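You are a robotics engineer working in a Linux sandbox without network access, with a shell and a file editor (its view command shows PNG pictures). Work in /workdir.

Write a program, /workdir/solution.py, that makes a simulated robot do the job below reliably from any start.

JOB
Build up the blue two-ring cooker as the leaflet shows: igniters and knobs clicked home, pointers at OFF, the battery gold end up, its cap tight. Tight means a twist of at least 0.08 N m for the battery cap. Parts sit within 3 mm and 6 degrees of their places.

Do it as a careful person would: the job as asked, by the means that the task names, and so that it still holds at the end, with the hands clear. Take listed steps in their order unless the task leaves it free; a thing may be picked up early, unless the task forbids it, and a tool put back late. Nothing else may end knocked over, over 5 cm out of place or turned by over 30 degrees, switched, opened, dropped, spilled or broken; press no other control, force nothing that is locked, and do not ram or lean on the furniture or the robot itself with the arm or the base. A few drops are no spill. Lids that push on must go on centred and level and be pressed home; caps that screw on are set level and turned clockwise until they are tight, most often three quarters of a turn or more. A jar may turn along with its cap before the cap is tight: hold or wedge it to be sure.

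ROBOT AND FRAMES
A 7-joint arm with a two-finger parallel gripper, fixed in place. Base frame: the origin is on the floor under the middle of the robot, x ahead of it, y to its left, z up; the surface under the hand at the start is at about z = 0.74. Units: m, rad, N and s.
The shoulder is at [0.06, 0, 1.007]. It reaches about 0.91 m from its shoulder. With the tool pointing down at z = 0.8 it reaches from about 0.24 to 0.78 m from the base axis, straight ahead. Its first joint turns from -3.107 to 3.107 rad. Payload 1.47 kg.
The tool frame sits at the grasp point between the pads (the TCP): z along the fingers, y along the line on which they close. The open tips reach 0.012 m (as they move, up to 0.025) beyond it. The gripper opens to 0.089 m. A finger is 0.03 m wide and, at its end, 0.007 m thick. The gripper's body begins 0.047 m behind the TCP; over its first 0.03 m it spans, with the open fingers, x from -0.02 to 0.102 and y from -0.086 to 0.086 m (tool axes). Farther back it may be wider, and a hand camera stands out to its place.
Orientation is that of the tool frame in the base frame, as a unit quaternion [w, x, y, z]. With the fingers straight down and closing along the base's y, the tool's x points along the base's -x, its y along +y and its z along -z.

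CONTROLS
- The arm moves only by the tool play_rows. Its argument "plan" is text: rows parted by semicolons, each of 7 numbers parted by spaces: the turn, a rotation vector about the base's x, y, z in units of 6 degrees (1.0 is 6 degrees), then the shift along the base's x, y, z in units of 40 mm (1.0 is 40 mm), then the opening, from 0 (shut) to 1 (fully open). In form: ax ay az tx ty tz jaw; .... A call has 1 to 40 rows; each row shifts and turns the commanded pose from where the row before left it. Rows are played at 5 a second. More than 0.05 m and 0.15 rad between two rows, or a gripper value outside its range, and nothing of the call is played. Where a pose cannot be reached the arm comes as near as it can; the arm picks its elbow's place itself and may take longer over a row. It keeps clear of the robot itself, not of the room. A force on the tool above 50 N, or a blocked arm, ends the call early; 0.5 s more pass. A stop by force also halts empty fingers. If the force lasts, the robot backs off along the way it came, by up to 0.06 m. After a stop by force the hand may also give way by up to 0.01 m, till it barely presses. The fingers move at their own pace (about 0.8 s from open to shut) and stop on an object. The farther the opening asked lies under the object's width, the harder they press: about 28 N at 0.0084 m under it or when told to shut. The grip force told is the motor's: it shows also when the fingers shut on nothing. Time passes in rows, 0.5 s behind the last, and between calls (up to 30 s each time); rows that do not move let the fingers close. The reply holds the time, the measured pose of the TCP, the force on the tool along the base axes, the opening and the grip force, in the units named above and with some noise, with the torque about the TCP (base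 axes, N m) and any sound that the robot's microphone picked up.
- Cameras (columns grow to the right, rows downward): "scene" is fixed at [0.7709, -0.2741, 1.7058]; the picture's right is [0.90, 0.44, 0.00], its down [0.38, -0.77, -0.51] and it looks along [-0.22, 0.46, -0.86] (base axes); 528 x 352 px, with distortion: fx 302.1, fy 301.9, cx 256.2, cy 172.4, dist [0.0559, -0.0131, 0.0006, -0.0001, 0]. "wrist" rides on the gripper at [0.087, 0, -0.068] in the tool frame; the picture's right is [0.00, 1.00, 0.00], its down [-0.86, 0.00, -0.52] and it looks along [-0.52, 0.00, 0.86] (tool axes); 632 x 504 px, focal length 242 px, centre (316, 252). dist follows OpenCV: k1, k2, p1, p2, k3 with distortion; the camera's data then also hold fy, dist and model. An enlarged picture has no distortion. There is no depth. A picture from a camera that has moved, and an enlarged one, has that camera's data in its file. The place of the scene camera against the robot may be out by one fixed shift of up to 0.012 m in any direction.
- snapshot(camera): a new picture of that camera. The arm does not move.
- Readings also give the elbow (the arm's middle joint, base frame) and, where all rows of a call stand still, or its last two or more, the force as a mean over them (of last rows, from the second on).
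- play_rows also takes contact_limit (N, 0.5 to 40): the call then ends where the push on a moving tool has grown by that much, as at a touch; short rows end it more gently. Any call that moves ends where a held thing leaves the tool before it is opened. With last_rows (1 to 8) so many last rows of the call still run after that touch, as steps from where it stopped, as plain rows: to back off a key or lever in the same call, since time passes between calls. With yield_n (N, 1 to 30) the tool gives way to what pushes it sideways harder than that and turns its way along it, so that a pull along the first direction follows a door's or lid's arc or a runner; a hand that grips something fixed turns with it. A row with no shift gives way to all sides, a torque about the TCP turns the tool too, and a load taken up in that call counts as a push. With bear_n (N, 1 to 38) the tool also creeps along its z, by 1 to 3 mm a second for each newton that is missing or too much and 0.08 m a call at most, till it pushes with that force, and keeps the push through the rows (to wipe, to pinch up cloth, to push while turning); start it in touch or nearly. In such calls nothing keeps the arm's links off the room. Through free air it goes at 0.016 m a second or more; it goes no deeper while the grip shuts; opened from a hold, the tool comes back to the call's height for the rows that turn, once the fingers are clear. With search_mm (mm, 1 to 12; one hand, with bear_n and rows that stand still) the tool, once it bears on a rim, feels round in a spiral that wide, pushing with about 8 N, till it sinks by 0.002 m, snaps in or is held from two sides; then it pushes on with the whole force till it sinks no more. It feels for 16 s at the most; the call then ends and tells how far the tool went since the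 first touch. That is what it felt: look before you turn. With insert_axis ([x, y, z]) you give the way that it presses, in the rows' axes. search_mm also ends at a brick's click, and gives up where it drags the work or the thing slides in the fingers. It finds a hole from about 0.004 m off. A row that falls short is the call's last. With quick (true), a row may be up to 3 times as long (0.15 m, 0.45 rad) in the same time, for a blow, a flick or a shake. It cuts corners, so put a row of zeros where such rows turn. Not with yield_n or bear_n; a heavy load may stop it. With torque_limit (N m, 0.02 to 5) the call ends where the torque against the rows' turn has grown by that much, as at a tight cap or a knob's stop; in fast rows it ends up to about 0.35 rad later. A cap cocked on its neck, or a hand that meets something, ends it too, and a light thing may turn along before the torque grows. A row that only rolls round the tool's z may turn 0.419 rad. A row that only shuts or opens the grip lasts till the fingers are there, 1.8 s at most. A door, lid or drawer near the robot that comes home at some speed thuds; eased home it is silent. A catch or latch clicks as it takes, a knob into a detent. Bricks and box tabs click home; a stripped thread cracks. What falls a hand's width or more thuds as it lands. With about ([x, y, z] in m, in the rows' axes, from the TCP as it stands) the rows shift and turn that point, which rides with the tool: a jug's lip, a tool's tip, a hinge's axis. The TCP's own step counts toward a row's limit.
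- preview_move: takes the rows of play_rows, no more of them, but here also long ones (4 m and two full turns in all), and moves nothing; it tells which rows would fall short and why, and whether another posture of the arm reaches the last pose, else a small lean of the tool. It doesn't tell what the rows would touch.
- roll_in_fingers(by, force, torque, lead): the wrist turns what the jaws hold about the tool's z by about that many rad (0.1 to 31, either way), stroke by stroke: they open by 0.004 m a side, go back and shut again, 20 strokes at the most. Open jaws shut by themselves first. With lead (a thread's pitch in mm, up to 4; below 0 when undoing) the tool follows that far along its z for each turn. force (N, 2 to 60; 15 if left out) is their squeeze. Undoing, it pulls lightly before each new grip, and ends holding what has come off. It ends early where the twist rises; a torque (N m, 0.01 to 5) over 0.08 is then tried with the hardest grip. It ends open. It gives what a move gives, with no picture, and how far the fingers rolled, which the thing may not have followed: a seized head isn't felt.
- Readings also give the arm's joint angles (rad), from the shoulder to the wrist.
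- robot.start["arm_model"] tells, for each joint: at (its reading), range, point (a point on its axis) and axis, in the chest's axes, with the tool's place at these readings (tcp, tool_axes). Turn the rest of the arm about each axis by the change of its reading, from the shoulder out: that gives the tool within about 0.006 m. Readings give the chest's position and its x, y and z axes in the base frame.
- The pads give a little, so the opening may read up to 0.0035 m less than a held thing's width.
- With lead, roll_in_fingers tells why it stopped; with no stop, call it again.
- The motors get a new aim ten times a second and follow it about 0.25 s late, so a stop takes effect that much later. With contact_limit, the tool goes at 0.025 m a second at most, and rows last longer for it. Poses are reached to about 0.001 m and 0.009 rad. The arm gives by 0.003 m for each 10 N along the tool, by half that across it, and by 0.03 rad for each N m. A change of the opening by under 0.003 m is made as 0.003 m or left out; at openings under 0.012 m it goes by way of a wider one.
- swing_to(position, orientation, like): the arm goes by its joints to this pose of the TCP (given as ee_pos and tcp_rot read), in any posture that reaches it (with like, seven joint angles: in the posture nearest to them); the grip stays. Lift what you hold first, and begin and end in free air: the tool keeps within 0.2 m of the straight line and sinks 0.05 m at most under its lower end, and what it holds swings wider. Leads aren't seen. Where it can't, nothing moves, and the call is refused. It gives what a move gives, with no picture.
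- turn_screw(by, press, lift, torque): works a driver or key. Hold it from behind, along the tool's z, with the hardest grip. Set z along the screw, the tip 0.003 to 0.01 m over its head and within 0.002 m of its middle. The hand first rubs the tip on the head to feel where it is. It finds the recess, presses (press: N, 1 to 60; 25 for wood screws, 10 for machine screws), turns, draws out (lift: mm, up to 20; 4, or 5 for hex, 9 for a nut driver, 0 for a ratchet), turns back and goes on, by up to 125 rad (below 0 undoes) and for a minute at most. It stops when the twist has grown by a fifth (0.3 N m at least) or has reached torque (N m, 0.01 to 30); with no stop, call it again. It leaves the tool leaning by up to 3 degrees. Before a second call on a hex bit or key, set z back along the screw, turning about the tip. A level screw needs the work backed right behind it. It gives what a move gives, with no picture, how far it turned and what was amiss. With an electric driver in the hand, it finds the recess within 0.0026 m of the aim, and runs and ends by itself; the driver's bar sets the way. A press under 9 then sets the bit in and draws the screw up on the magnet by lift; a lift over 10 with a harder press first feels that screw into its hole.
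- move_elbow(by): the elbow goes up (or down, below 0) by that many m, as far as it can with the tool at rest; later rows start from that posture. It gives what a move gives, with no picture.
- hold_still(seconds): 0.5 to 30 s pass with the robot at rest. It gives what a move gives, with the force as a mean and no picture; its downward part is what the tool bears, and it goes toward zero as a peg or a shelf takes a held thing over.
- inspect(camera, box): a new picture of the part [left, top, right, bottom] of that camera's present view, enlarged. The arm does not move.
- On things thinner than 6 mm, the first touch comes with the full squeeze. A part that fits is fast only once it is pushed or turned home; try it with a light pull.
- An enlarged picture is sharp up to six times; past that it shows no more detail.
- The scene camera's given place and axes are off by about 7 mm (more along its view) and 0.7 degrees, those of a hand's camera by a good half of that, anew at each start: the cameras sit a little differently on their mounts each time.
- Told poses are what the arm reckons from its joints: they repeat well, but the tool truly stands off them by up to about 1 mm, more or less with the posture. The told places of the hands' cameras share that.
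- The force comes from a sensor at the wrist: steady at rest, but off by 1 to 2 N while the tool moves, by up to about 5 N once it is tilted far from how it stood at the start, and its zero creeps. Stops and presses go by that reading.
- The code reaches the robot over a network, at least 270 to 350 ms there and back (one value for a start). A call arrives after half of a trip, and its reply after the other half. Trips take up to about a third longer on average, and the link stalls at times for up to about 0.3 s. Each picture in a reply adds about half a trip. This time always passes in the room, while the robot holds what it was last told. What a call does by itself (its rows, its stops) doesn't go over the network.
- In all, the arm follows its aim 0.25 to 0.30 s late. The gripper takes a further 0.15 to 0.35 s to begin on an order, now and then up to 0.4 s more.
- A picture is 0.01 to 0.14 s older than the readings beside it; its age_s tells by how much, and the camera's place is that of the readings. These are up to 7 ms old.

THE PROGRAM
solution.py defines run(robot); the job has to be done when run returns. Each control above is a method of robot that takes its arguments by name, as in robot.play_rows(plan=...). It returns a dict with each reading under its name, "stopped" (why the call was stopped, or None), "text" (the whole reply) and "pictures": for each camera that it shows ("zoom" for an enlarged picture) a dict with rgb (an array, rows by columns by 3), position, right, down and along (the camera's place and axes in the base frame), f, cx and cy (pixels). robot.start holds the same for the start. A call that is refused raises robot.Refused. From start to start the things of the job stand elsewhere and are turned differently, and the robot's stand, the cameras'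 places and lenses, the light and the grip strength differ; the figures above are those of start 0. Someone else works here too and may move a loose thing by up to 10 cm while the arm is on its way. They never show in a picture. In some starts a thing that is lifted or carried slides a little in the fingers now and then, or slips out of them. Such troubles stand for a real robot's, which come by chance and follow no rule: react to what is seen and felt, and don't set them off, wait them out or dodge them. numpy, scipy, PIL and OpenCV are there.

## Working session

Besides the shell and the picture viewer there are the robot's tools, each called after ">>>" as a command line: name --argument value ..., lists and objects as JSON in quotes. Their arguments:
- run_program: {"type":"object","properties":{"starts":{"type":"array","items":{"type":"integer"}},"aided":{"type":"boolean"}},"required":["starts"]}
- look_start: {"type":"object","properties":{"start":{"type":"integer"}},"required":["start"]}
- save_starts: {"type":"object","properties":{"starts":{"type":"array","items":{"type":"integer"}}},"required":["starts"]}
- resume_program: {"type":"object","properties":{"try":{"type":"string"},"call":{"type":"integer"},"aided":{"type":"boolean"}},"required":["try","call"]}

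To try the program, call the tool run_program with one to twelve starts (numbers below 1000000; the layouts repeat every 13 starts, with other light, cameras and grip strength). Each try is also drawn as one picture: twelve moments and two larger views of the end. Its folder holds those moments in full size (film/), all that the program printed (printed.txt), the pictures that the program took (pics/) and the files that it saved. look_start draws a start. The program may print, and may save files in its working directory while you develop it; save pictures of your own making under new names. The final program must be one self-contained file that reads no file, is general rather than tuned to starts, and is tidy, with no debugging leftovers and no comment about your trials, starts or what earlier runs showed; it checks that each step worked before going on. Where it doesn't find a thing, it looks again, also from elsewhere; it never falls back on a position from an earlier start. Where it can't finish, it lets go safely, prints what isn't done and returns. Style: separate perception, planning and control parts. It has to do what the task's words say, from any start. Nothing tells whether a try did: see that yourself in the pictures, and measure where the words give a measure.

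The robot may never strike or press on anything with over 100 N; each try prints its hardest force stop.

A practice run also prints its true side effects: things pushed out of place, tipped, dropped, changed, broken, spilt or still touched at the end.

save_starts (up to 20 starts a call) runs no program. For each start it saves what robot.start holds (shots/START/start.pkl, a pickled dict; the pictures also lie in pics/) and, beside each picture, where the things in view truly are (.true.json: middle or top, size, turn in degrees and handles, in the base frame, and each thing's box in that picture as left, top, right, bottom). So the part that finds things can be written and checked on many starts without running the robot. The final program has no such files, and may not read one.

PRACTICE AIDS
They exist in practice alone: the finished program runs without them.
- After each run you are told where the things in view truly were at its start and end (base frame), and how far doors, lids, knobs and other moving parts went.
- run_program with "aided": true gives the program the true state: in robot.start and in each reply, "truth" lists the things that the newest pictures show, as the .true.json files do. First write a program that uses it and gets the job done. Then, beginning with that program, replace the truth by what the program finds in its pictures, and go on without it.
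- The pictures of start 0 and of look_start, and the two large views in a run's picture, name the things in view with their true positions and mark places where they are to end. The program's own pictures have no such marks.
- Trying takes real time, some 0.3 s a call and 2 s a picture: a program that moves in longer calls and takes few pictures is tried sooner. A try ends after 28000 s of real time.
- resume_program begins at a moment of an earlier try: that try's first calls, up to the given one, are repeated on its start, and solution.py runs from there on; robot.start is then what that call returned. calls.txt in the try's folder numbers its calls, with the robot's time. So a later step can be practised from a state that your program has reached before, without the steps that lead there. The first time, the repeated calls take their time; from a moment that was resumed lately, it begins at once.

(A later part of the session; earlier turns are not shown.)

```bash
cd /workdir; cat src/12_kinds.py src/14_terrain.py src/15_kinematics.py src/30_space.py
```

```text
def upright(yaws=(0,)):
    return list(turn(np.outer(yaws, Z)))


def leaning(angle, count, yaws=(0,), sweep=2 * np.pi):
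    return [turn(level_direction(azimuth) * angle * DEG) @ rotation
            for azimuth in around(count) * sweep / (2 * np.pi) for rotation in upright(yaws)]


def tipped(axis, angle, count):
    """A part turned over about one of its own axes, either way, and facing in `count` directions."""
    return [yaw @ turn(axis * side * angle * DEG) for side in (1, -1) for yaw in upright(around(count))]


def band(radius, heights, count=8):
    return np.array([radius * level_direction(azimuth) + Z * height
                     for height in heights for azimuth in around(count)]) * MM


@dataclass(eq=False)
class Kind:
    """One sort of part: what it looks like, how it may rest and how it can be held."""

    name: str
    shape: Shape
    rests: list                         # the rotations in which it is looked for
    patches: list                       # colours, each with points that have it
    handles: list
    layovers: list                      # sets of rotations in which it can be set down, the seat's neighbour first
    alike: np.ndarray = field(default_factory=lambda: yawed(24))    # turns that make no difference to it
    count: int = 1
    showiest_height: float = 12 * MM

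    @cached_property
    def grips(self):
        every = [Grips(self.shape, handle, rotation) for handle in self.handles for rotation in handle.rotations]
        return [grips for grips in every if len(grips.costs)]

    def middle(self, frame):
        return apply(frame, self.shape.middle)

    def resting(self, rotation, point):
        """Its pose with that rotation, standing on the level of the point with its middle over it."""
        lowest = ((self.shape.sparse - self.shape.middle) @ rotation[2]).min()
        return pose(point - Z * lowest - rotation @ self.shape.middle, rotation)

    def settled(self, frame):
        """Where it comes to rest when it is let go in that pose: from a lean it drops back onto its foot."""
        if not 20 * DEG < angle_between(frame[:3, 2], Z) < 70 * DEG:
            return frame
        points = apply(frame, self.shape.sparse)
        hinge = points[points[:, 2].argmin()]
        dropped = pose(hinge, shortest_turn(frame[:3, 2], Z)) @ pose(-hinge) @ frame
        return self.resting(dropped[:3, :3], np.r_[self.middle(dropped)[:2], hinge[2]])

    def squared(self, frame, cooker):
        """The same pose of a round part with its y level, and along the cooker's where it stands upright."""
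        if len(self.alike) < 24:
            return frame
        axis = frame[:3, 2]
        x = unit(np.cross(np.cross(Z, axis) if abs(axis[2]) < 0.99 else cooker[:3, 1], axis))
        return pose(frame[:3, 3], np.c_[x, np.cross(axis, x), axis])


STANDING, LYING, OVERTURNED = upright(), leaning(90, 12), leaning(180, 1)
KNOB_YAWS, SUPPORT_YAWS = around(20), around(22) / 4
DISC_RESTS = STANDING + OVERTURNED + [rotation for angle, count in ((12, 6), (24, 12), (36, 18), (60, 24), (90, 30),
                                                                    (156, 12), (168, 6))
                                      for rotation in leaning(angle, count)]
DISC_LAYOVERS = [STANDING, leaning(60, 12), OVERTURNED]
KNOB_RESTS = (upright(KNOB_YAWS) + leaning(27, 10, KNOB_YAWS) + leaning(39, 14, KNOB_YAWS)
              + tipped(Y, 93.6, 20) + tipped(X, 128, 20) + leaning(180, 1, KNOB_YAWS))
SUPPORT_RESTS = upright(SUPPORT_YAWS) + leaning(8.5, 8, SUPPORT_YAWS) + leaning(18, 12, SUPPORT_YAWS[::2])
EITHER_END_UP = np.concatenate([yawed(24), yawed(24) @ pose(Z * TUBE_SHAPE.height, turn(Y * np.pi))])


def crown_kind(name, radius):
    patches = [("pale", np.r_[band(radius - 2.5, [18], 16), band(radius - 3.5, [5.9], 16)])]
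    return Kind(name, crown_shape(radius), DISC_RESTS, patches, [wall_handle(radius, 5.9, 18, 142.5)], DISC_LAYOVERS)


def burner_cap_kind(name, radius):
    patches = [("dark", np.r_[band(radius - 3, [13.5], 16), band(radius - 9, [0], 16)])]
    return Kind(name, burner_cap_shape(radius), DISC_RESTS, patches, [wall_handle(radius, 6, 12.35, 142.5)],
                DISC_LAYOVERS)


IGNITER = Kind("igniter", IGNITER_SHAPE, STANDING + leaning(90, 36), [("pale", band(4.55, [11, 16, 21]))],
               [wall_handle(4.55, 7.5, 24.7, 135), wall_handle(2.5, 0.8, 7.5, 135, cost=0.5), end_handle(25.7, 0.5)],
               [LYING], count=2, showiest_height=5 * MM)
TUBE = Kind("mixing tube", TUBE_SHAPE, STANDING + leaning(30, 10) + leaning(55, 16) + leaning(90, 18, sweep=np.pi),
            [("brass", np.r_[band(8.03, [4, 11, 18]), band(6.7, [0, 22.1])])],
            [wall_handle(8.03, 0, 22.1, 90, EITHER_END_UP), end_handle(22.1, 2.5)], [STANDING, LYING],
            EITHER_END_UP, count=2)
CROWNS = (crown_kind("large crown", 29), crown_kind("small crown", 22))
BURNER_CAPS = (burner_cap_kind("large burner cap", 29), burner_cap_kind("small burner cap", 22))
SUPPORT = Kind("pan support", support_shape(), SUPPORT_RESTS,
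               [("dark", np.r_[band(70, [10], 20), band(45, [54.1], 4), band(62, [54.1], 4)])],
               [bar_handle(6, (34.6, 73.7), (43.2, 54.1), 60, yawed(4))], [upright(around(3) / 4)], yawed(4), count=2)
BATTERY = Kind("battery", BATTERY_SHAPE, STANDING + leaning(90, 40) + OVERTURNED,
               [("green", band(7, [18, 24, 30])), ("brass", np.r_[band(7, [39, 45]), band(5, [48.8])])],
               [wall_handle(7, 0, 48.7, 135), end_handle(50.1, 1)], [STANDING, LYING], showiest_height=25 * MM)
BATTERY_CAP = Kind("battery cap", BATTERY_CAP_SHAPE, STANDING + leaning(90, 30) + OVERTURNED,
                   [("red", np.r_[band(14.6, [5, 12, 19]), band(11, [24.1])])],
                   [wall_handle(14.6, 0, 22.9, 135)], [STANDING, LYING])
KNOB = Kind("knob", KNOB_SHAPE, KNOB_RESTS,
            [("dark", np.r_[band(14, [0, 7], 12), np.array([(x, 0, 22) for x in (-13, -9, -5)]) * MM]),
             ("white", np.array([(x, 0, 22) for x in (6, 9, 12)]) * MM)],
            [bar_handle(12, (-16.1, 16.1), (7, 22), 127.5, yawed(1)),
             *[wall_handle(17.05, 0, 7, 142.5, frame[None], cost=3) for frame in yawed(4)[1::2]]],
            [upright(around(4)), tipped(X, 45, 4) + tipped(Y, 45, 4), tipped(X, 128, 4) + tipped(Y, 93.6, 4)],
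            yawed(1), count=2)
KINDS = (SUPPORT, *BURNER_CAPS, *CROWNS, BATTERY_CAP, KNOB, BATTERY, TUBE, IGNITER)


@dataclass(eq=False)
class Place:
    """A pose that a part is to be put in, and how the hand may hold it there."""

    frame: np.ndarray
    slack: float = 0.0                  # how far above the pose it may be let go
    slant: float = 90 * DEG             # how far the tool may lean
    on_axis: bool = False               # whether the tool must stand on the part's axis


@dataclass(eq=False)
class Step:
    """One line of the leaflet: a part, its seat in the cooker's frame, and what takes it there."""

    name: str
    kind: Kind
    seat: Place
    fixture: tuple                      # the shape that takes the part, and its place
    depth: float                        # the part's way from its first touch of the fixture to its seat
    fastening: str = ""                 # "click" or "thread"
    proud: float = 0.0                  # how far it stands above its seat until it is fastened
    covers: "Step" = None               # the step whose part it hides

    def misfit(self, frame):
        """How far a part, in the cooker's frame, is beside and above the seat, and by what angle it is turned."""
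        offset = self.kind.middle(frame) - self.kind.middle(self.seat.frame)
        angles = angle_between((frame @ self.kind.alike)[:, :3, 2], Z)
        if len(self.kind.alike) < 24:
            angles = np.maximum(angles, angle_between((frame @ self.kind.alike)[:, :3, 0], self.seat.frame[:3, 0]))
        return np.hypot(*offset[:2]), offset[2], angles.min()


def leaflet_steps():
    def seat(position, slack, slant, yaw=0, on_axis=False):
        return Place(pose(position, turn(Z * yaw * DEG)), slack * MM, slant * DEG, on_axis)

    sides = ("left", "right")
    crown_rise, cap_rise = Z * 6.1 * MM, Z * 18.1 * MM
    igniters = [Step(f"{side} igniter", IGNITER, seat(at + Z * 0.4 * MM, 2, 50), (SOCKET_SHAPE, at), 7.6 * MM,
                     "click", 1.4 * MM) for side, at in zip(sides, SOCKETS)]
    tubes = [Step(f"{side} mixing tube", TUBE, seat(at, 2, 30), (cup, at), 8 * MM)
             for side, cup, at in zip(sides, CUP_SHAPES, BURNERS)]
    crowns = [Step(kind.name, kind, seat(at + crown_rise, 0, 45), (cup, at), 16 * MM, covers=tube)
              for kind, cup, at, tube in zip(CROWNS, CUP_SHAPES, BURNERS, tubes)]
    caps = [Step(kind.name, kind, seat(at + cap_rise, 2, 45), (crown.kind.shape, at + crown_rise), 6 * MM, covers=crown)
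            for kind, at, crown in zip(BURNER_CAPS, BURNERS, crowns)]
    supports = [Step(f"{side} pan support", SUPPORT, seat(np.r_[at[:2], PLATE_LEVEL], 0, 60, 45),
                     (cap.kind.shape, at + cap_rise), 4 * MM) for side, at, cap in zip(sides, BURNERS, caps)]
    battery = Step("battery", BATTERY, seat(WELL - Z * 24 * MM, 12, 45), (WELL_SHAPE, WELL), 36 * MM)
    battery_cap = Step("battery cap", BATTERY_CAP, seat(WELL + Z * 6.2 * MM, 0, 3, on_axis=True), (WELL_SHAPE, WELL),
                       5.8 * MM, "thread", 3.8 * MM, covers=battery)
    knobs = [Step(f"{side} knob", KNOB, seat(at + Z * 0.8 * MM, 0, 30, 90), (SPINDLE_SHAPE, at), 11.2 * MM,
                  "click", 1.3 * MM) for side, at in zip(sides, SPINDLES)]
    return [*igniters, *tubes, *crowns, *caps, *supports, battery, battery_cap, *knobs]
class Terrain:
    """A map of the heights of all that stands on the table, drawn in the cooker's frame."""

    CORNER = np.array([-0.8, -0.5])
    CELLS = (1600, 1100)
    SIGHT_STEPS = np.geomspace(1.5 * MM, 0.13, 26)

    def __init__(self, cooker, things=()):
        self.cooker, self.to_cooker = cooker, inverse(cooker)
        self.ground = np.full(self.CELLS, TABLE_LEVEL, np.float32)
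        for outline, level in ((BOARD_OUTLINE, BOARD_LEVEL), (BODY_OUTLINE, 0), (PLATE_OUTLINE, PLATE_LEVEL)):
            self.ground[self._block(outline)] = level
        heights = self.ground.copy()
        for outline, level in KEEP_OUT:
            heights[self._block(outline)] = level
        self.things = list(things)
        clouds = [shape.cloud + at for shape, at in FIXTURES]
        points = np.vstack(clouds + [apply(self.to_cooker @ frame, shape.cloud) for shape, frame in things])
        np.maximum.at(heights, self._cells(points), points[:, 2].astype(np.float32))
        self._widened = {0: cv2.morphologyEx(heights, cv2.MORPH_CLOSE, np.ones((3, 3)))}

    def _cells(self, points):
        cells = np.clip(((points[..., :2] - self.CORNER) / MM + 0.5).astype(int), 0, np.array(self.CELLS) - 1)
        return cells[..., 0], cells[..., 1]

    def _block(self, outline):
        return tuple(slice(first, last + 1) for first, last in self._cells(outline))

    def on_ground(self, places):
        """The points on the table, the board or the cooker at these places of the cooker's frame."""
        return apply(self.cooker, np.c_[places, self.ground[self._cells(places)]])

    def is_over_cooker(self, point):
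        return self.ground[self._cells(apply(self.to_cooker, point))] > BOARD_LEVEL / 2

    def levels_near(self, point, distance):
        """The heights on which a thing near the point may rest."""
        place = apply(self.to_cooker, point)[:2]
        levels = np.unique(self.ground[self._block(np.array([place - distance, place + distance]))])
        levels = levels[(levels > BOARD_LEVEL / 2) == self.is_over_cooker(point)]
        if levels[-1] > PLATE_LEVEL / 2:
            levels = np.r_[levels, BURNERS[0, 2]]
        top = self._heights(0)[self._cells(place)]
        if top > levels[-1] + 3 * MM:
            levels = np.r_[levels, top]
        return levels + self.cooker[2, 3]

    def _heights(self, spread):
        if spread not in self._widened:
            kernel = round_kernel(spread) if spread < 8 else np.ones((2 * spread + 1, 2 * spread + 1), np.uint8)
            self._widened[spread] = cv2.dilate(self._widened[0], kernel)
        return self._widened[spread]

    def clearance(self, points, spread=0):
        """How high the points stand over all that lies within `spread` millimetres of them."""
        points = apply(self.to_cooker, points)
        return points[..., 2] - self._heights(spread)[self._cells(points)]

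    def room(self, tools, points, spread):
        """The least clearance of points that ride on the tool, for each of the tool's poses."""
        return self.clearance(carried(tools, points), spread).min(1)

    def shifted_room(self, points, shifts, spread):
        """The least clearance of the points, for each shift of them all."""
        points, shifts = apply(self.to_cooker, points), shifts @ self.cooker[:3, :3]
        places = np.ravel_multi_index(self._cells(points), self.CELLS)
        steps = np.round(shifts[:, :2] / MM).astype(int) @ [self.CELLS[1], 1]
        heights = self._heights(spread).take(places + steps[:, None], mode="clip")
        return (np.float32(points[:, 2]) - heights).min(1) + shifts[:, 2]

    def hides(self, eyes, points, spread=0):
        """Whether something stands between the eyes and the points."""
        sight = points[..., None, :] + unit(eyes - points)[:, None] * self.SIGHT_STEPS[:, None]
        return (self.clearance(sight, spread) < -0.5 * MM).any(1)

    def bare_spots(self):
        """Points on the board and the cooker, and how far the bare flat ground reaches round each."""
        bare = (self._heights(1) - self.ground < 0.5 * MM) & (self.ground > TABLE_LEVEL + MM)
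        bare &= self.ground == cv2.erode(self.ground, np.ones((3, 3)))
        radii = cv2.distanceTransform(np.uint8(bare), cv2.DIST_L2, 5) * MM
        places = grid(*[spaced(low, high, 8 * MM) for low, high in BOARD_OUTLINE.T])
        return self.on_ground(places), radii[self._cells(places)]


class Kinematics:
    """The arm as a chain of turning joints. Its methods take many postures or poses at once."""

    JOINT_MARGIN = 0.12

    def __init__(self, start):
        model = start["arm_model"]
        chest = pose(start["chest position"], np.transpose(start["chest axes"]))
        self.rest = np.array(model["at"])
        self.low, self.high = np.transpose(model["range"]) + [[self.JOINT_MARGIN], [-self.JOINT_MARGIN]]
        self.points = apply(chest, model["point"])
        self.axes = unit(np.array(model["axis"]) @ chest[:3, :3].T)
        self.tool = chest @ pose(model["tcp"], turn(turn_vector(np.transpose(model["tool_axes"]))))
        self.shoulder = self.points[0]
        self._twists = np.zeros((7, 4, 4))
        self._twists[:, :3, :3] = np.cross(np.eye(3), self.axes[:, None])
        self._twists[:, :3, 3] = np.cross(self.points, self.axes)

    def forward(self, joints):
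        """The tool's poses, and a point and the direction of each joint's axis."""
        angles = (joints - self.rest)[:, :, None, None]
        links = np.eye(4) + np.sin(angles) * self._twists + (1 - np.cos(angles)) * (self._twists @ self._twists)
        for index in range(1, 7):
            links[:, index] = links[:, index - 1] @ links[:, index]
        points = (links[..., :3, :3] @ self.points[..., None])[..., 0] + links[..., :3, 3]
        return links[:, -1] @ self.tool, points, (links[..., :3, :3] @ self.axes[..., None])[..., 0]

    def solve(self, tools, seeds=None):
        """Postures with the elbow up for the tool's poses, and whether each reaches its pose."""
        joints = self._seeds(tools) if seeds is None else np.tile(seeds, (len(tools) // len(np.atleast_2d(seeds)), 1))
        for step in range(26):
            reached, points, axes = self.forward(joints)
            twist = turn_vector(tools[:, :3, :3] @ reached[:, :3, :3].transpose(0, 2, 1))
            error = np.c_[tools[:, :3, 3] - reached[:, :3, 3], 0.3 * twist]
            slopes = np.concatenate([np.cross(axes, reached[:, None, :3, 3] - points), 0.3 * axes], 2)
            drift = -joints * [0, 0, 0.3, 0, 0.08, 0, 0] * (step < 18)
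            wanted = error - np.einsum("nj,njk->nk", drift, slopes)
            damped = slopes.transpose(0, 2, 1) @ slopes + 3e-4 * np.eye(6)
            change = drift + (slopes @ np.linalg.solve(damped, wanted[..., None]))[..., 0]
            joints = joints + change / np.maximum(1, abs(change).max(1, keepdims=True) / 0.5)
            joints[:, 6] = (joints[:, 6] + np.pi) % (2 * np.pi) - np.pi
            joints[:, :6] = np.clip(joints[:, :6], self.low[:6], self.high[:6])
        return joints, (np.linalg.norm(error, axis=1) < 0.5 * MM) & (abs(joints[:, 6]) < self.high[6])

    def _seeds(self, tools):
        wrists = tools[:, :3, 3] - 0.25 * tools[:, :3, 2] - self.shoulder
        joints = np.tile([0, 0.3, 0, 1.5, 0, 1.2, 0], (len(tools), 1))
        joints[:, 0] = np.arctan2(wrists[:, 1], wrists[:, 0])
        relative = self.forward(joints)[0][:, :3, :3].transpose(0, 2, 1) @ tools[:, :3, :3]
        roll = np.arctan2(relative[:, 1, 0] - relative[:, 0, 1], relative[:, 0, 0] + relative[:, 1, 1])
        joints[:, 6] = roll * np.sign(self.axes[6] @ self.tool[:3, 2])
        return joints

    @staticmethod
    def strain(joints):
        """How awkward postures are: stretched, leaning back, with a straight or twisted wrist, or near a stop."""
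        excess = [abs(joints[:, 2]) - 0.5, -0.45 - joints[:, 1], joints[:, 3] - 2.45, 0.65 - joints[:, 3],
                  abs(joints[:, 4]) - 1.3, 0.45 - abs(joints[:, 5]), joints[:, 5] - 2.5, abs(joints[:, 6]) - 2.6]
        return 2 * np.maximum(0, excess).sum(0)


# ======================================================================================
# Planning: free space, ways through it and places to look from
# ======================================================================================

class Space:
    """Tells where the arm can go, and by which way."""

    COLUMN_RADIUS = 0.115
    LINK_RADIUS = 0.06
    TRAVEL_ROOM = 0.02
    LOOKOUT_RINGS = ((88, 1), (75, 8), (62, 12), (50, 16), (38, 16))

    def __init__(self, kinematics, terrain):
        self.kinematics, self.terrain = kinematics, terrain

    def postures(self, tools, gap=Hand.OPEN):
        """A posture for each pose and its cost, which is infinite where the arm can't go or would hit something."""
        joints, reached = self.kinematics.solve(tools)
        points = self.kinematics.forward(joints)[1]
        links = np.stack([points[:, 5], (2 * points[:, 5] + points[:, 3]) / 3, carried(tools, -0.24 * Z[None])[:, 0]], 1)
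        reached &= self.terrain.clearance(links, 55).min(1) > self.LINK_RADIUS
        hand = carried(tools, Hand.body_points(gap)[::7]) - self.kinematics.shoulder
        reached &= np.hypot(hand[..., 0], hand[..., 1]).min(1) > self.COLUMN_RADIUS
        reached &= joints[:, 1] > -0.75
        return joints, np.where(reached, self.kinematics.strain(joints), np.inf)

    def way(self, start, joints, goal, goal_joints, riders):
        """Poses from start to goal that turn the wrist the right way round and lift the riders over the terrain."""
        count = int(max(np.linalg.norm(goal[:3, 3] - start[:3, 3]) / 0.03, abs(goal_joints - joints).max() / 0.1)) + 2
        path = self.kinematics.forward(np.linspace(joints, goal_joints, count))[0]
        line = np.linspace(start[:3, 3], goal[:3, 3], count)
        outward = (line - self.kinematics.shoulder) * [1, 1, 0]
        radii = np.linalg.norm(outward, axis=1)
        least = np.minimum(np.linspace(radii[0], radii[-1], count), 0.45)
        path[:, :3, 3] = line + unit(outward) * np.maximum(0, least - radii)[:, None]
        path[0], path[-1] = start, goal
        lift = np.maximum(0, self.TRAVEL_ROOM - self.terrain.room(path, riders, 20))
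        lift = np.max([lift, np.r_[lift[1:], 0], np.r_[0, lift[:-1]]], axis=0)
        heights = path[:, 2, 3] + lift
        path[:, 2, 3] = np.minimum(np.maximum.accumulate(heights), np.maximum.accumulate(heights[::-1])[::-1])
        return [*path, goal]

    def lookouts(self, point, distance, mount, joints, wish, heading):
        """Poses and postures that have the point in the free part of the picture, best first.

        `wish` gives a cost for each direction from the point to the camera; the tool's x is drawn to `heading`.
        """
        directions = np.array([direction_at(azimuth, rise * DEG) for rise, count in self.LOOKOUT_RINGS
                               for azimuth in around(count)])
        costs = wish(directions)
        aim = mount[:3, :3] @ unit(np.array([0, -0.3, 1]))
        tools, tool_costs = [], []
        for index in np.argsort(costs)[:28]:
            upright = shortest_turn(-Z, -directions[index]) @ FINGERS_DOWN @ shortest_turn(aim, Z)
            for rotation in turn(np.outer(around(10), directions[index])) @ upright:
                tools.append(pose(point + distance * directions[index] - rotation @ mount[:3, 3], rotation))
                tool_costs.append(costs[index])
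        tools = np.array(tools)
        postures, strain = self.postures(tools)
        free = self.terrain.room(tools, Hand.outer_points(Hand.OPEN), 20) > self.TRAVEL_ROOM
        total = strain + tool_costs + 0.06 * abs(postures - joints).sum(1) - tools[:, :3, 0] @ heading
        total[~free] = np.inf
        return [(tools[index], postures[index]) for index in np.argsort(total)[:12] if np.isfinite(total[index])]
```

```bash
cd /workdir; cat src/32_grasps.py src/40_control.py
```

```text
# ======================================================================================
# Planning: how to take a part and where to put it
# ======================================================================================

@dataclass
class Move:
    """A part is taken with the tool at `grasp` in the part's frame, and brought to `place`."""

    grasp: np.ndarray
    width: float
    place: Place
    cost: float


class Planner:
    """Finds holds on a part that suit both where it lies and where it goes, by way of a rest if there are none."""

    HOVER = 55 * MM
    STEEPEST, STEEPEST_CLOSING = 68 * DEG, 46 * DEG
    LEAST_ROOM = 0.5 * MM
    REST_COST = 2.5

    def __init__(self, space, kind):
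        self.space, self.terrain, self.kind = space, space.terrain, kind
        self.ends = np.cumsum([0] + [len(grips.costs) for grips in kind.grips])
        self.own_costs = np.concatenate([grips.costs for grips in kind.grips])
        self.own_costs -= self.own_costs.min()

    def _arm_costs(self, tools, slant):
        """What it costs the arm to hold the tool in each pose, and to hover before it."""
        tilts, closing_tilts = angle_between(tools[:, :3, 2], -Z), abs(angle_between(tools[:, :3, 1], Z) - np.pi / 2)
        costs = np.full(len(tools), np.inf)
        usable = (tilts < min(slant, self.STEEPEST) + 0.01) & (closing_tilts < self.STEEPEST_CLOSING)
        if usable.any():
            hovers = tools[usable] @ pose(-Z * self.HOVER)
            strain = self.space.postures(np.concatenate([tools[usable], hovers]), 30 * MM)[1].reshape(2, -1).max(0)
            costs[usable] = strain + 0.6 * tilts[usable] ** 2 + 0.8 * closing_tilts[usable]
        return costs

    def _room_costs(self, tool, shifts, width, slack):
        """What it costs that the hand comes close to other things, for each shift of the tool's pose."""
        fingers = apply(tool, Hand.closing_points(width))
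        body = apply(tool, Hand.body_points(Hand.opening_for(width)))
        body = body[self.terrain.clearance(body, 40) < 45 * MM]
        costs = np.zeros(len(shifts))
        for points, spread, least, weight in ((fingers, 1, self.LEAST_ROOM, 0.3), (body, 7, 4 * MM, 0.5)):
            left = np.isfinite(costs)
            if len(points) and left.any():
                near, wide = (self.terrain.shifted_room(points, shifts[left], s) - least for s in (spread, 2 * spread + 1))
                tight = ramp(near, 3 * least, 0) + 2 * ramp(wide, 0, -3 * MM) + 2 * ramp(near, 0, -slack - 1e-6)
                costs[left] += np.where(near > -slack, weight * tight, np.inf)
        return costs

    def grip_costs(self, place, wanted, refused=()):
        """For each wanted grip: its least cost on a part in that place, and the tool's pose that has it."""
        costs, tools = np.full(self.ends[-1], np.inf), np.zeros((self.ends[-1], 4, 4))
        options = []
        for grips, first, last in zip(self.kind.grips, self.ends, self.ends[1:]):
            chosen = np.flatnonzero(wanted[first:last] & ((abs(grips.places[:, 0]) < MM) | (not place.on_axis)))
            if len(chosen):
                centre = grips.places[chosen].mean(0)
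                options += [(grips, first + chosen, (grips.places[chosen] - centre) @ frame[:3, :3].T,
                             frame @ pose(centre, grips.rotation)) for frame in place.frame @ grips.handle.frames]
        if not options:
            return costs, tools
        centred = np.array([tool for *_, tool in options])
        arm_costs = self._arm_costs(centred, place.slant)
        for tool in refused:
            arm_costs[np.linalg.norm(centred[:, :3, :3] - tool[:3, :3], axis=(1, 2)) < 0.3] = np.inf
        for index in np.argsort(arm_costs)[:np.isfinite(arm_costs).sum()]:
            grips, numbers, shifts, tool = options[index]
            open_ones = costs[numbers] > arm_costs[index]
            numbers, shifts = numbers[open_ones], shifts[open_ones]
            total = arm_costs[index] + self._room_costs(tool, shifts, grips.handle.width, place.slack)
            better = total < costs[numbers]
            costs[numbers[better]], tools[numbers[better]] = total[better], tool
            tools[numbers[better], :3, 3] += shifts[better]
        return costs, tools

    def rests(self, near, rotations):
        """Places on bare ground, handy for the arm, where the part can be set down to be taken anew."""
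        kind, places = self.kind, []
        points, radii = self.terrain.bare_spots()
        reach = np.linalg.norm((points - self.space.kinematics.shoulder)[:, :2], axis=1)
        merit = np.minimum(radii, 45 * MM) - 0.1 * abs(reach - 0.48) - 0.015 * np.linalg.norm(points - near, axis=1)
        footprint = np.linalg.norm((kind.shape.sparse - kind.shape.middle) @ rotations[0][:2].T, axis=1).max()
        merit[radii < footprint + 8 * MM] = -np.inf
        for _ in range(4):
            if np.isfinite(merit.max()):
                point = points[merit.argmax()]
                merit[np.linalg.norm(points - point, axis=1) < 0.1] = -np.inf
                places += [Place(kind.squared(kind.resting(rotation, point), self.terrain.cooker)) for rotation in rotations]
        return places

    def _best_onward(self, place, onward):
        """The least cost of going on from a place, given each grip's cost from there on."""
        total = self.own_costs + onward
        return (total + self.grip_costs(Place(self.kind.settled(place.frame)), np.isfinite(total))[0]).min()

    def first_move(self, frame, seat, refused=()):
        """The first move of the cheapest way from the part's pose to its seat, or None."""
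        return self._first_move(Place(frame), seat, refused) or self._first_move(Place(frame, 2.5 * MM), seat, refused)

    def _first_move(self, origin, seat, refused):
        frame, every = origin.frame, np.ones(self.ends[-1], bool)
        taking, tools = self.grip_costs(origin, every, refused)
        taking += self.own_costs
        onward, goals = self.grip_costs(seat, every)[0], np.full(self.ends[-1], seat)
        for rotations in self.kind.layovers:
            if (taking + onward).min() < self.REST_COST + 1.5:
                break
            rests = self.rests(frame[:3, 3], rotations)
            values = np.array([self.REST_COST + self._best_onward(rest, onward) for rest in rests])
            wanted = np.isfinite(taking) | (rotations is not self.kind.layovers[-1])
            for index in np.argsort(values)[:min(6, np.isfinite(values).sum())]:
                total = values[index] + self.grip_costs(rests[index], wanted)[0]
                goals[total < onward] = rests[index]
                onward = np.minimum(onward, total)
        best = np.argmin(taking + onward)
        if np.isinf(taking[best] + onward[best]):
            return None
        width = self.kind.grips[np.searchsorted(self.ends, best, "right") - 1].handle.width
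        return Move(inverse(frame) @ tools[best], width, goals[best], taking[best] + onward[best])

    def put_downs(self, grasp, width, place):
        """The poses that a part in that grasp can take at the place, best first."""
        frames = place.frame @ self.kind.alike
        tools = frames @ grasp
        costs = self._arm_costs(tools, place.slant + 15 * DEG)
        for index in np.flatnonzero(np.isfinite(costs)):
            costs[index] += self._room_costs(tools[index], np.zeros((1, 3)), width, place.slack + 1.5 * MM)[0]
        return frames[np.argsort(costs)[:np.isfinite(costs).sum()]]


# ======================================================================================
# Control: the arm
# ======================================================================================

class Arm:
    """Moves the tool along poses, works the gripper and takes pictures."""

    ROW_SHIFT, ROW_TURN, ROWS_PER_CALL = 0.04, 6 * DEG, 40
    GIVE = np.array([0.2, 0.2, 0.3]) * MM  # by which the arm gives for each newton

    def __init__(self, robot):
        self.robot = robot
        self.jaw = 1.0
        self.clicks = 0
        self._read(robot.start)
        self.idle_force = self.force
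        self.lens = View(robot.start["pictures"]["wrist"])
        self.told_mounts = [inverse(self.tool) @ self.lens.told]
        self.correction = np.eye(4)

    @property
    def told_mount(self):
        """The camera's place on the tool as the readings tell it, averaged over all pictures."""
        mounts = np.array(self.told_mounts)
        return pose(np.median(mounts[:, :3, 3], axis=0), Rotation.from_matrix(mounts[:, :3, :3]).mean().as_matrix())

    @property
    def mount(self):
        return self.told_mount @ self.correction

    @property
    def push(self):
        return self.force - self.idle_force

    def _read(self, reply):
        """Takes over the readings of a reply; gives why the call was stopped, or None."""
        self.reply = reply  #DEV
        self.tool = pose(reply["ee_pos"], Rotation.from_quat(np.roll(reply["tcp_rot"], -1)).as_matrix())
        self.joints = np.array(reply["joint angles"])
        self.force = np.array(reply["ft_force"])
        self.gap = reply["finger_gap"]
        self.clicks += any(sound in str(reply.get("heard")) for sound in ("snap", "click"))
        if "left the tool" in str(reply.get("stopped")):
            raise Slipped("it slipped out of the fingers")
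        return reply.get("stopped")

    def _rows(self, path, stride):
        rows, last = [], self.tool
        for frame in path:
            shift, twist = frame[:3, 3] - last[:3, 3], turn_vector(frame[:3, :3] @ last[:3, :3].T)
            count = int(max(np.linalg.norm(shift) / stride, np.linalg.norm(twist) / 0.13)) + 1
            if np.linalg.norm(shift) + np.linalg.norm(twist) > 1e-5:
                rows += [np.r_[twist / self.ROW_TURN, shift / self.ROW_SHIFT] / count] * count
            last = frame
        return rows

    def _plan(self, rows):
        return "; ".join(" ".join(f"{value:.5f}" for value in (*row, self.jaw)) for row in rows)

    def follow(self, path, stride=0.04, rest=0, **options):
        """Plays the poses, then `rest` rows that stand still; gives why it was stopped, or None."""
        rows = self._rows(path, stride) + [np.zeros(6)] * rest
        for first in range(0, len(rows), self.ROWS_PER_CALL):
            stop = self._read(self.robot.play_rows(plan=self._plan(rows[first:first + self.ROWS_PER_CALL]), **options))
            if stop:
                return stop
        return None

    def rise(self, height, stride=8 * MM):
        self.follow([shifted(self.tool, Z * height)], stride)

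    def step(self, shift, rows=1):
        """Shifts the pose that the arm is told to hold, whatever it gives under a load, and lets it come to rest."""
        plan = self._plan([np.r_[0, 0, 0, shift / self.ROW_SHIFT / rows]] * rows + [np.zeros(6)] * 2)
        return self._read(self.robot.play_rows(plan=plan))

    def creep(self, goal, limit=3.0):
        """Goes straight to the pose, the last stretch slowly; tells whether it ended at a touch."""
        way = goal[:3, 3] - self.tool[:3, 3]
        if np.linalg.norm(way) > 12 * MM:
            if self.follow([shifted(goal, -8 * MM * unit(way))], 5 * MM, rest=1, contact_limit=limit + 1):
                return True
        return self.follow([goal], 1.3 * MM, rest=1, contact_limit=limit) is not None

    def settle(self, goal):
        """Brings the tool as close to a pose in free air as it gets."""
        for _ in range(3):
            if self.miss(goal) > 0.55 * MM:
                self.follow([goal], 5 * MM, rest=2)

    def open_to(self, gap):
        self.jaw = min(1.0, gap / Hand.OPEN)
        self.follow([], rest=2)

    def tare(self):
        """Takes the present reading as that of a tool which touches nothing."""
        self.follow([], rest=2)
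        self.idle_force = self.force

    def push_down(self, force, way):
        """Presses down with up to that force, till it has sunk by `way` or hears a click; gives the force it came to."""
        start, clicks, told = self.tool[:3, 3], self.clicks, np.zeros(3)
        for _ in range(30):
            left = way - (start[2] - self.tool[2, 3])
            if self.push[2] > force - 1.5 or left < 0.3 * MM or self.clicks > clicks:
                break
            down = np.clip(min((force - self.push[2]) * self.GIVE[2], left), 0.7 * MM, 2.5 * MM)
            shift = np.r_[np.clip((self.GIVE * self.push)[:2], -1.5 * MM, 1.5 * MM), -down]
            told += shift
            if self.step(shift):
                return 0.0
        reached = self.push[2]
        log('   pushed', self.push, round((start[2] - self.tool[2, 3]) * 1000, 1))  #DEV
        if np.linalg.norm(self.push) > 2.0:
            self.step(self.tool[:3, 3] - start - told, 3)
        return reached

    def feel_in(self, force, width):
        """Bears down and feels round in a spiral till the held part sinks, and eases off."""
        stop = self.follow([], rest=2, bear_n=force, search_mm=width / MM, insert_axis=[0, 0, -1])
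        log('   felt', stop, self.push, self.reply['text'].split('\n')[-2:])  #DEV
        for _ in range(3):
            if np.linalg.norm(self.push) > 2.0:
                self.step(self.GIVE * self.push)

    def roll(self, angle, torque, pitch):
        """Turns the held part along its thread; gives how far the fingers rolled and whether the torque was reached."""
        reply = self.robot.roll_in_fingers(by=angle, torque=torque, lead=np.sign(angle) * pitch / MM)
        stop = self._read(reply)
        log('   rolled', reply.get("fingers rolled"), stop, self.gap)  #DEV
        return abs(reply.get("fingers rolled", 0.0)), "torque asked" in str(stop)

    def can_follow(self, path):
        """Asks the robot whether it would reach every pose."""
        step = len(path) // self.ROWS_PER_CALL + 1
        frames = [self.tool, *path[::-1][::step][::-1]]
        rows = [np.r_[turn_vector(b[:3, :3] @ a[:3, :3].T) / self.ROW_TURN, (b[:3, 3] - a[:3, 3]) / self.ROW_SHIFT]
                for a, b in zip(frames, frames[1:])]
        try:
            return "every row is in reach" in self.robot.preview_move(plan=self._plan(rows))["text"]
        except self.robot.Refused:
            return False

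    def swing(self, goal, joints):
        """Goes to the pose by the joints; False where the robot finds no way."""
        quaternion = np.roll(Rotation.from_matrix(goal[:3, :3]).as_quat(), 1)
        try:
            self._read(self.robot.swing_to(position=goal[:3, 3].tolist(), orientation=quaternion.tolist(),
                                           like=joints.tolist()))
        except self.robot.Refused:
            return False
        return True

    def miss(self, goal):
        """How far the tool is from a pose, with a degree counted as a millimetre."""
        twist = turn_vector(goal[:3, :3] @ self.tool[:3, :3].T)
        return max(np.linalg.norm(goal[:3, 3] - self.tool[:3, 3]), np.linalg.norm(twist) / DEG * MM)

    def snapshot(self):
        return View(self.robot.snapshot(camera="wrist")["pictures"]["wrist"], self.correction)

    def close_up(self, point, width):
        """An enlarged picture from the hand's camera that is about that wide at the point."""
        self.lens.camera = self.tool @ self.mount
        half = np.clip(width / 2 / self.lens.pixel_size(point) / self.lens.size[0], 1 / 12, 1 / 2) * self.lens.size
        middle = np.clip(self.lens.project(point), half, self.lens.size - half)
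        box = [int(round(value)) for value in (*(middle - half), *(middle + half))]
        picture = self.robot.inspect(camera="wrist", box=box)["pictures"]["zoom"]
        view = View(picture, self.correction, self.told_mount, self.gap)
        self.told_mounts.append(inverse(self.tool) @ view.told)
        return view
```

```bash
cd /workdir; cat src/55_handling.py src/60_job.py
```

```text
# ======================================================================================
# Control: taking, placing and fastening parts
# ======================================================================================

class OutOfReach(Trouble):
    """The robot would not go to a pose that was planned for it."""


class Handler:
    """What the hand does with a part. Each move is checked by a picture or by touch, and raises Trouble if it fails."""

    HOVER = 28 * MM
    TIP = 30 * DEG                      # by which a part may sag in the fingers
    LEAST_EDGES = 0.26                  # the share of a part's outline that bears out where it is expected
    PRESS_FORCE = 40
    CAP_TORQUE, CAP_PITCH, LEAST_CAP_TURN = 0.14, 2 * MM, 4.5

    def __init__(self, site):
        self.site, self.arm = site, site.arm
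        self.grasp, self.width, self.origin = None, 0.0, None

    def held_frame(self):
        return self.arm.tool @ inverse(self.grasp)

    def check_hold(self):
        if self.arm.gap < 0.5 * self.width - 1.5 * MM:
            raise Slipped("the fingers are empty")

    def take(self, part, move, unscrew=False):
        site, arm, kind = self.site, self.arm, part.kind
        goal = part.frame @ move.grasp
        self.width, arm.jaw = move.width, Hand.opening_for(move.width) / Hand.OPEN
        if not site.go_to(goal @ pose(-Z * Planner.HOVER)) or not arm.can_follow([goal]):
            raise OutOfReach("the arm does not get there")
        view = arm.close_up(part.middle, 1.3 * kind.shape.size + 25 * MM)
        match = best_match(kind, [part.frame], [Cutout(view, part.middle, 6 * MM, kind.shape)], site.terrain(part),
                           np.r_[1.5 * MM, 1.5 * MM, 0.2 * MM, [0.01] * 3])
        log('hover', 'e %.2f' % match.edges, 'shift', (kind.middle(match.frame) - part.middle) * 1000, truth_error(kind, match.frame))  #DEV
        if match.edges < self.LEAST_EDGES:
            part.mistakes.append(part.middle)
            raise Trouble("it is no longer where it was")
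        goal = match.frame @ move.grasp
        arm.tare()
        arm.creep(goal)
        off = apply(inverse(goal), arm.tool[:3, 3])
        log('at grasp', off * 1000, arm.push)  #DEV
        if np.linalg.norm(off) > 3 * MM:
            arm.follow([goal @ pose(-Z * Planner.HOVER)], 8 * MM)
            raise OutOfReach("the fingers met something on their way")
        arm.open_to(0)
        log('gripped gap %.1f of %.1f' % (arm.gap * 1000, move.width * 1000), arm.push)  #DEV
        if not -5.5 * MM < arm.gap - move.width < 2.5 * MM:
            part.mistakes.append(part.middle)
            raise Trouble("the fingers did not close on it as they should")
        if unscrew:
            arm.roll(-16, 3 * self.CAP_TORQUE, self.CAP_PITCH)
            arm.open_to(0)
        self.grasp, self.origin = move.grasp @ pose(off * [1, 0, 1]), Place(match.frame, 3 * MM)
        pads = Z * (Hand.reach(move.width) - 8 * MM)
        points = apply(inverse(self.grasp), kind.shape.sparse[::5]) - pads
        site.held = part
        site.load = np.vstack([pads + points @ turn(Y * tip) for tip in (-self.TIP, 0, self.TIP)])
        arm.rise(25 * MM, 6 * MM)
        self.check_hold()

    def hover_over(self, place, height):
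        """Carries the held part to above the place; gives the pose that it is to take there."""
        site, arm, space = self.site, self.arm, self.site.space()
        for frame in Planner(space, site.held.kind).put_downs(self.grasp, self.width, place)[:4]:
            goal = frame @ self.grasp
            clear = 8 * MM - space.terrain.room(goal[None], site.load, 1)[0]
            arrived = site.go_to(shifted(goal, Z * max(height, clear)))
            self.check_hold()
            if arrived and arm.can_follow([goal]):
                return frame
        raise OutOfReach("its place can't be reached with that hold")

    def look_at_hold(self, view):
        """Corrects the grasp by a picture of the part in the fingers; False if the picture does not bear that out."""
        kind, frame = self.site.held.kind, view.tool @ inverse(self.grasp)
        match = locate_held(kind, frame, view, self.site.terrain())
        log('hold', 'e %.2f' % match.edges, 'shift', (kind.middle(match.frame) - kind.middle(frame)) @ view.tool[:3, :3] * 1000, 'turn', turn_vector(match.frame[:3, :3] @ frame[:3, :3].T) @ view.tool[:3, :3] / DEG, truth_error(kind, match.frame))  #DEV
        keep('hold', kind=KINDS.index(kind), frame=frame, found=match.frame, grasp=self.grasp, width=self.width)  #DEV
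        if match.edges > self.LEAST_EDGES:
            self.grasp = inverse(match.frame) @ view.tool
        return match.edges > self.LEAST_EDGES

    def look_at_fixture(self, step, view):
        """How far the picture shows the fixture beside its expected place."""
        shape, at = step.fixture
        frame = self.site.cooker @ pose(at)
        sight = Behind(self.site.terrain(), step.kind.shape, view.tool @ inverse(self.grasp))
        cutout = Cutout(view, apply(frame, shape.middle), 6 * MM, shape)
        found, _ = refine(shape, frame, [cutout], sight, np.r_[0.7 * MM, 0.7 * MM, 0.05 * MM, [1e-4] * 3], 1.2 * MM)
        log('fixture', (found[:3, 3] - frame[:3, 3]) @ self.site.cooker[:3, :3] * 1000)  #DEV
        return found[:3, 3] - frame[:3, 3]

    def lowest_lift(self, goal):
        """How far the tool has to stay above the pose for the hand to touch nothing."""
        return max(0.0, 0.7 * MM - self.site.terrain().room(goal[None], Hand.closing_points(self.width), 0)[0])

    def set_down(self, place):
        arm, part, kind = self.arm, self.site.held, self.site.held.kind
        frame = self.hover_over(place, self.HOVER)
        self.look_at_hold(arm.close_up(kind.middle(self.held_frame()), 1.3 * kind.shape.size + 25 * MM))
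        goal = frame @ self.grasp
        arm.follow([shifted(goal, Z * (arm.tool[2, 3] - goal[2, 3]))], 5 * MM)
        arm.tare()
        arm.creep(shifted(goal, Z * (self.lowest_lift(goal) or -1.5 * MM)), 2.0)
        log('set down', (self.held_frame()[:3, 3] - frame[:3, 3]) * 1000, arm.push)  #DEV
        self.let_go()
        part.frame = kind.settled(part.frame)

    def insert(self, step, seat):
        """Brings the held part into its seat, as far as it goes without being fastened."""
        arm = self.arm
        frame = self.hover_over(seat, step.depth + self.HOVER)
        for _ in range(3):
            middle = (step.kind.middle(self.held_frame()) + frame[:3, 3] + Z * step.depth) / 2
            view = arm.close_up(middle, 1.3 * step.kind.shape.size + 55 * MM)
            if not self.look_at_hold(view):
                raise Trouble("it does not sit in the fingers as it should")
            goal = shifted(frame, self.look_at_fixture(step, view)) @ self.grasp
            if self.lower_into(step, goal):
                return
            arm.rise(goal[2, 3] + step.depth + self.HOVER - arm.tool[2, 3], 5 * MM)
            self.check_hold()
        raise Trouble("it does not go in")

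    def lower_into(self, step, goal):
        """Lowers the tool to the pose, feeling for the way where the part catches; whether the part has entered."""
        arm = self.arm
        entry = shifted(goal, Z * (step.depth + 4 * MM))
        arm.follow([shifted(goal, Z * (arm.tool[2, 3] - goal[2, 3]))], 5 * MM)
        arm.follow([entry], 5 * MM, rest=2, contact_limit=4)
        arm.settle(entry)
        arm.tare()
        lift = self.lowest_lift(goal)
        end = goal[2, 3] + max(lift, step.proud)
        arm.creep(shifted(goal, Z * (lift or -1.5 * MM)), 4.0)
        log('lowered', (arm.tool[:3, 3] - goal[:3, 3]) * 1000, 'lift %.1f' % (lift * 1000), arm.push)  #DEV
        if arm.tool[2, 3] > end + 1.2 * MM:
            arm.push_down(8, arm.tool[2, 3] - end)
            log('eased in', (arm.tool[:3, 3] - goal[:3, 3]) * 1000, arm.push)  #DEV
        if arm.tool[2, 3] > min(end + 3 * MM, goal[2, 3] + step.depth - 0.8 * MM) and step.kind is not SUPPORT:
            arm.feel_in(10, 2 * MM)
            log('felt in', (arm.tool[:3, 3] - goal[:3, 3]) * 1000, arm.push)  #DEV
        self.check_hold()
        deep_enough = arm.tool[2, 3] < max(end + 2 * MM, goal[2, 3] + step.depth - 3 * MM)
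        return deep_enough and np.linalg.norm((arm.tool - goal)[:2, 3]) < 4.5 * MM

    def screw_tight(self):
        """Turns the cap on its neck till it is tight; False if it never gets so, or binds too early."""
        self.note_release()
        turned = 0.0
        for _ in range(3):
            angle, tight = self.arm.roll(8, self.CAP_TORQUE, self.CAP_PITCH)
            turned += angle
            if tight:
                return turned > self.LEAST_CAP_TURN
        return False

    def press(self, part, seat):
        """Pushes a part home with the shut fingertips; whether it clicked, or was home already and bore the force."""
        site, arm, clicks = self.site, self.arm, self.arm.clicks
        top = np.r_[seat.frame[:2, 3], part.frame[2, 3] + part.kind.shape.height]
        tools = np.array([pose(top + Z * Hand.reach(0), rotation @ FINGERS_DOWN) for rotation in upright(around(12))])
        space = site.space(part)
        joints, costs = space.postures(tools, 0)
        costs += 0.06 * abs(joints - arm.joints).sum(1) + 10 * (space.terrain.room(tools, Hand.outer_points(0), 2) < 8 * MM)
        tool = tools[np.argmin(costs)]
        arm.jaw = 0.0
        if not site.go_to(shifted(tool, Z * 25 * MM)):
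            raise Trouble("the arm does not get over it")
        arm.settle(shifted(tool, Z * 10 * MM))
        arm.tare()
        touched = arm.creep(shifted(tool, -Z * 7 * MM), 2.0)
        log('press touch', touched, (arm.tool[:3, 3] - tool[:3, 3]) * 1000, arm.push)  #DEV
        lowest = seat.frame[2, 3] + part.kind.shape.height + Hand.reach(0) - 7 * MM
        borne = touched and arm.push_down(self.PRESS_FORCE, arm.tool[2, 3] - lowest) > self.PRESS_FORCE - 2
        log('pressed', (arm.tool[:3, 3] - tool[:3, 3]) * 1000, arm.push, arm.clicks - clicks)  #DEV
        arm.rise(35 * MM)
        return arm.clicks > clicks or borne

    def note_release(self):
        site = self.site
        if site.held is not None:
            site.held.frame, site.held.sure = self.held_frame(), False
        site.held, site.load = None, np.zeros((0, 3))

    def let_go(self):
        self.note_release()
        self.arm.open_to(max(self.arm.gap, Hand.opening_for(self.width)))
        self.arm.rise(45 * MM)

    def empty_hand(self, trouble):
        """Ends a move that has failed. A part that is still held goes back to where it was taken from."""
        part = self.site.held
        if part is not None and not isinstance(trouble, Slipped):
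            try:
                return self.set_down(self.origin)
            except Slipped:
                pass
            except Trouble:
                self.arm.creep(shifted(self.arm.tool, -Z * 0.2))
        elif part is not None:
            part.missing = True
        self.let_go()


# ======================================================================================
# The job
# ======================================================================================

class Assembly:
    """Works through the leaflet. A step counts as done once pictures show its part fastened in its seat."""

    ROUNDS = 16
    SEAT_OFFSET, SEAT_ANGLE = 2.6 * MM, 4.5 * DEG

    def __init__(self, site):
        self.site, self.hand = site, Handler(site)
        self.steps = leaflet_steps()
        self.parts = {}
        self.done, self.fastened = set(), set()
        self.rounds = dict.fromkeys(self.steps, 0)
        self.refused = {step: [] for step in self.steps}

    @property
    def pending(self):
        return [step for step in self.steps if step not in self.done]

    def build(self):
        self.work_off()
        self.doubt(self.site.cooker[:3, 3], np.inf)
        self.work_off()

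    def work_off(self):
        while self.pending:
            step = self.pending[0]
            checkpoint(self, step)  #DEV
            self.rounds[step] += 1
            if self.rounds[step] > self.ROUNDS:
                raise Stuck(f"the {step.name} could not be fitted")
            try:
                self.advance(step)
            except Trouble as trouble:
                print(f"{step.name}: {trouble}")
                if self.site.held is not None:
                    self.doubt(self.site.arm.tool[:3, 3], 0.15)
                self.hand.empty_hand(trouble)

    def doubt(self, point, distance):
        """Has the loose parts in sight near a point looked at once more."""
        hidden = {step.covers for step in self.done}
        self.done -= {step for step in self.done - hidden - self.fastened
                      if np.linalg.norm((self.parts[step].middle - point)[:2]) < distance}

    def part_for(self, step):
        if step not in self.parts:
            free = [part for part in self.site.parts if part.kind is step.kind and part not in self.parts.values()]
            self.parts[step] = min(free, key=lambda part: part.missing)
        return self.parts[step]

    def advance(self, step):
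        """Looks at the step's part, and does what comes next: moves it, presses it home or ticks it off."""
        site, part = self.site, self.part_for(step)
        seat = replace(step.seat, frame=site.cooker @ step.seat.frame)
        site.find(part, seat.frame)
        beside, above, angle = step.misfit(inverse(site.cooker) @ part.frame)
        if beside < 0.02: log('misfit %.1f %.1f %.1f' % (beside * 1000, above * 1000, angle / DEG), (inverse(site.cooker) @ part.frame - step.seat.frame)[:3, 3] * 1000)  #DEV
        entered = beside < self.SEAT_OFFSET and above < step.depth - 2 * MM and angle < 2 * self.SEAT_ANGLE
        seated = beside < self.SEAT_OFFSET and abs(above) < self.SEAT_OFFSET and angle < self.SEAT_ANGLE
        if seated and (step in self.fastened or not step.fastening):
            self.done.add(step)
        elif entered and step.fastening == "click":
            if self.hand.press(part, seat):
                self.fastened.add(step)
        else:
            self.fastened.discard(step)
            self.bring(step, part, seat, unscrew=step.fastening == "thread" and beside < 2 * self.SEAT_OFFSET)

    def bring(self, step, part, seat, unscrew):
        """Takes the part to its seat, or to a rest on the way there."""
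        hand, refused = self.hand, self.refused[step]
        move = Planner(self.site.space(part), part.kind).first_move(part.frame, seat, refused)
        if move is None:
            refused.clear()
            raise Trouble("no way to take it was found")
        log('move', 'seat' if move.place is seat else 'rest', 'cost %.1f w %.0f tilt %.0f' % (move.cost, move.width * 1000, angle_between((part.frame @ move.grasp)[:3, 2], -Z) / DEG))  #DEV
        tool, clicks = part.frame @ move.grasp, hand.arm.clicks
        try:
            hand.take(part, move, unscrew)
            if move.place is not seat:
                return hand.set_down(move.place)
            hand.insert(step, seat)
        except OutOfReach:
            refused.append(tool)
            raise
        if hand.screw_tight() if step.fastening == "thread" else step.fastening and hand.arm.clicks > clicks:
            self.fastened.add(step)
        hand.let_go()


def run(robot):
    site = Workplace(robot)
    assembly = Assembly(site)
    try:
        site.calibrate(site.find_cooker())
        site.survey()
        assembly.build()
        print("The cooker is built up.")
    except (Stuck, Trouble, robot.Refused) as reason:
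        print(f"Stopped: {reason}. Not done: {', '.join(step.name for step in assembly.pending)}.")
        if site.held is not None:
            assembly.hand.empty_hand(reason)
    site.stand_clear()
```

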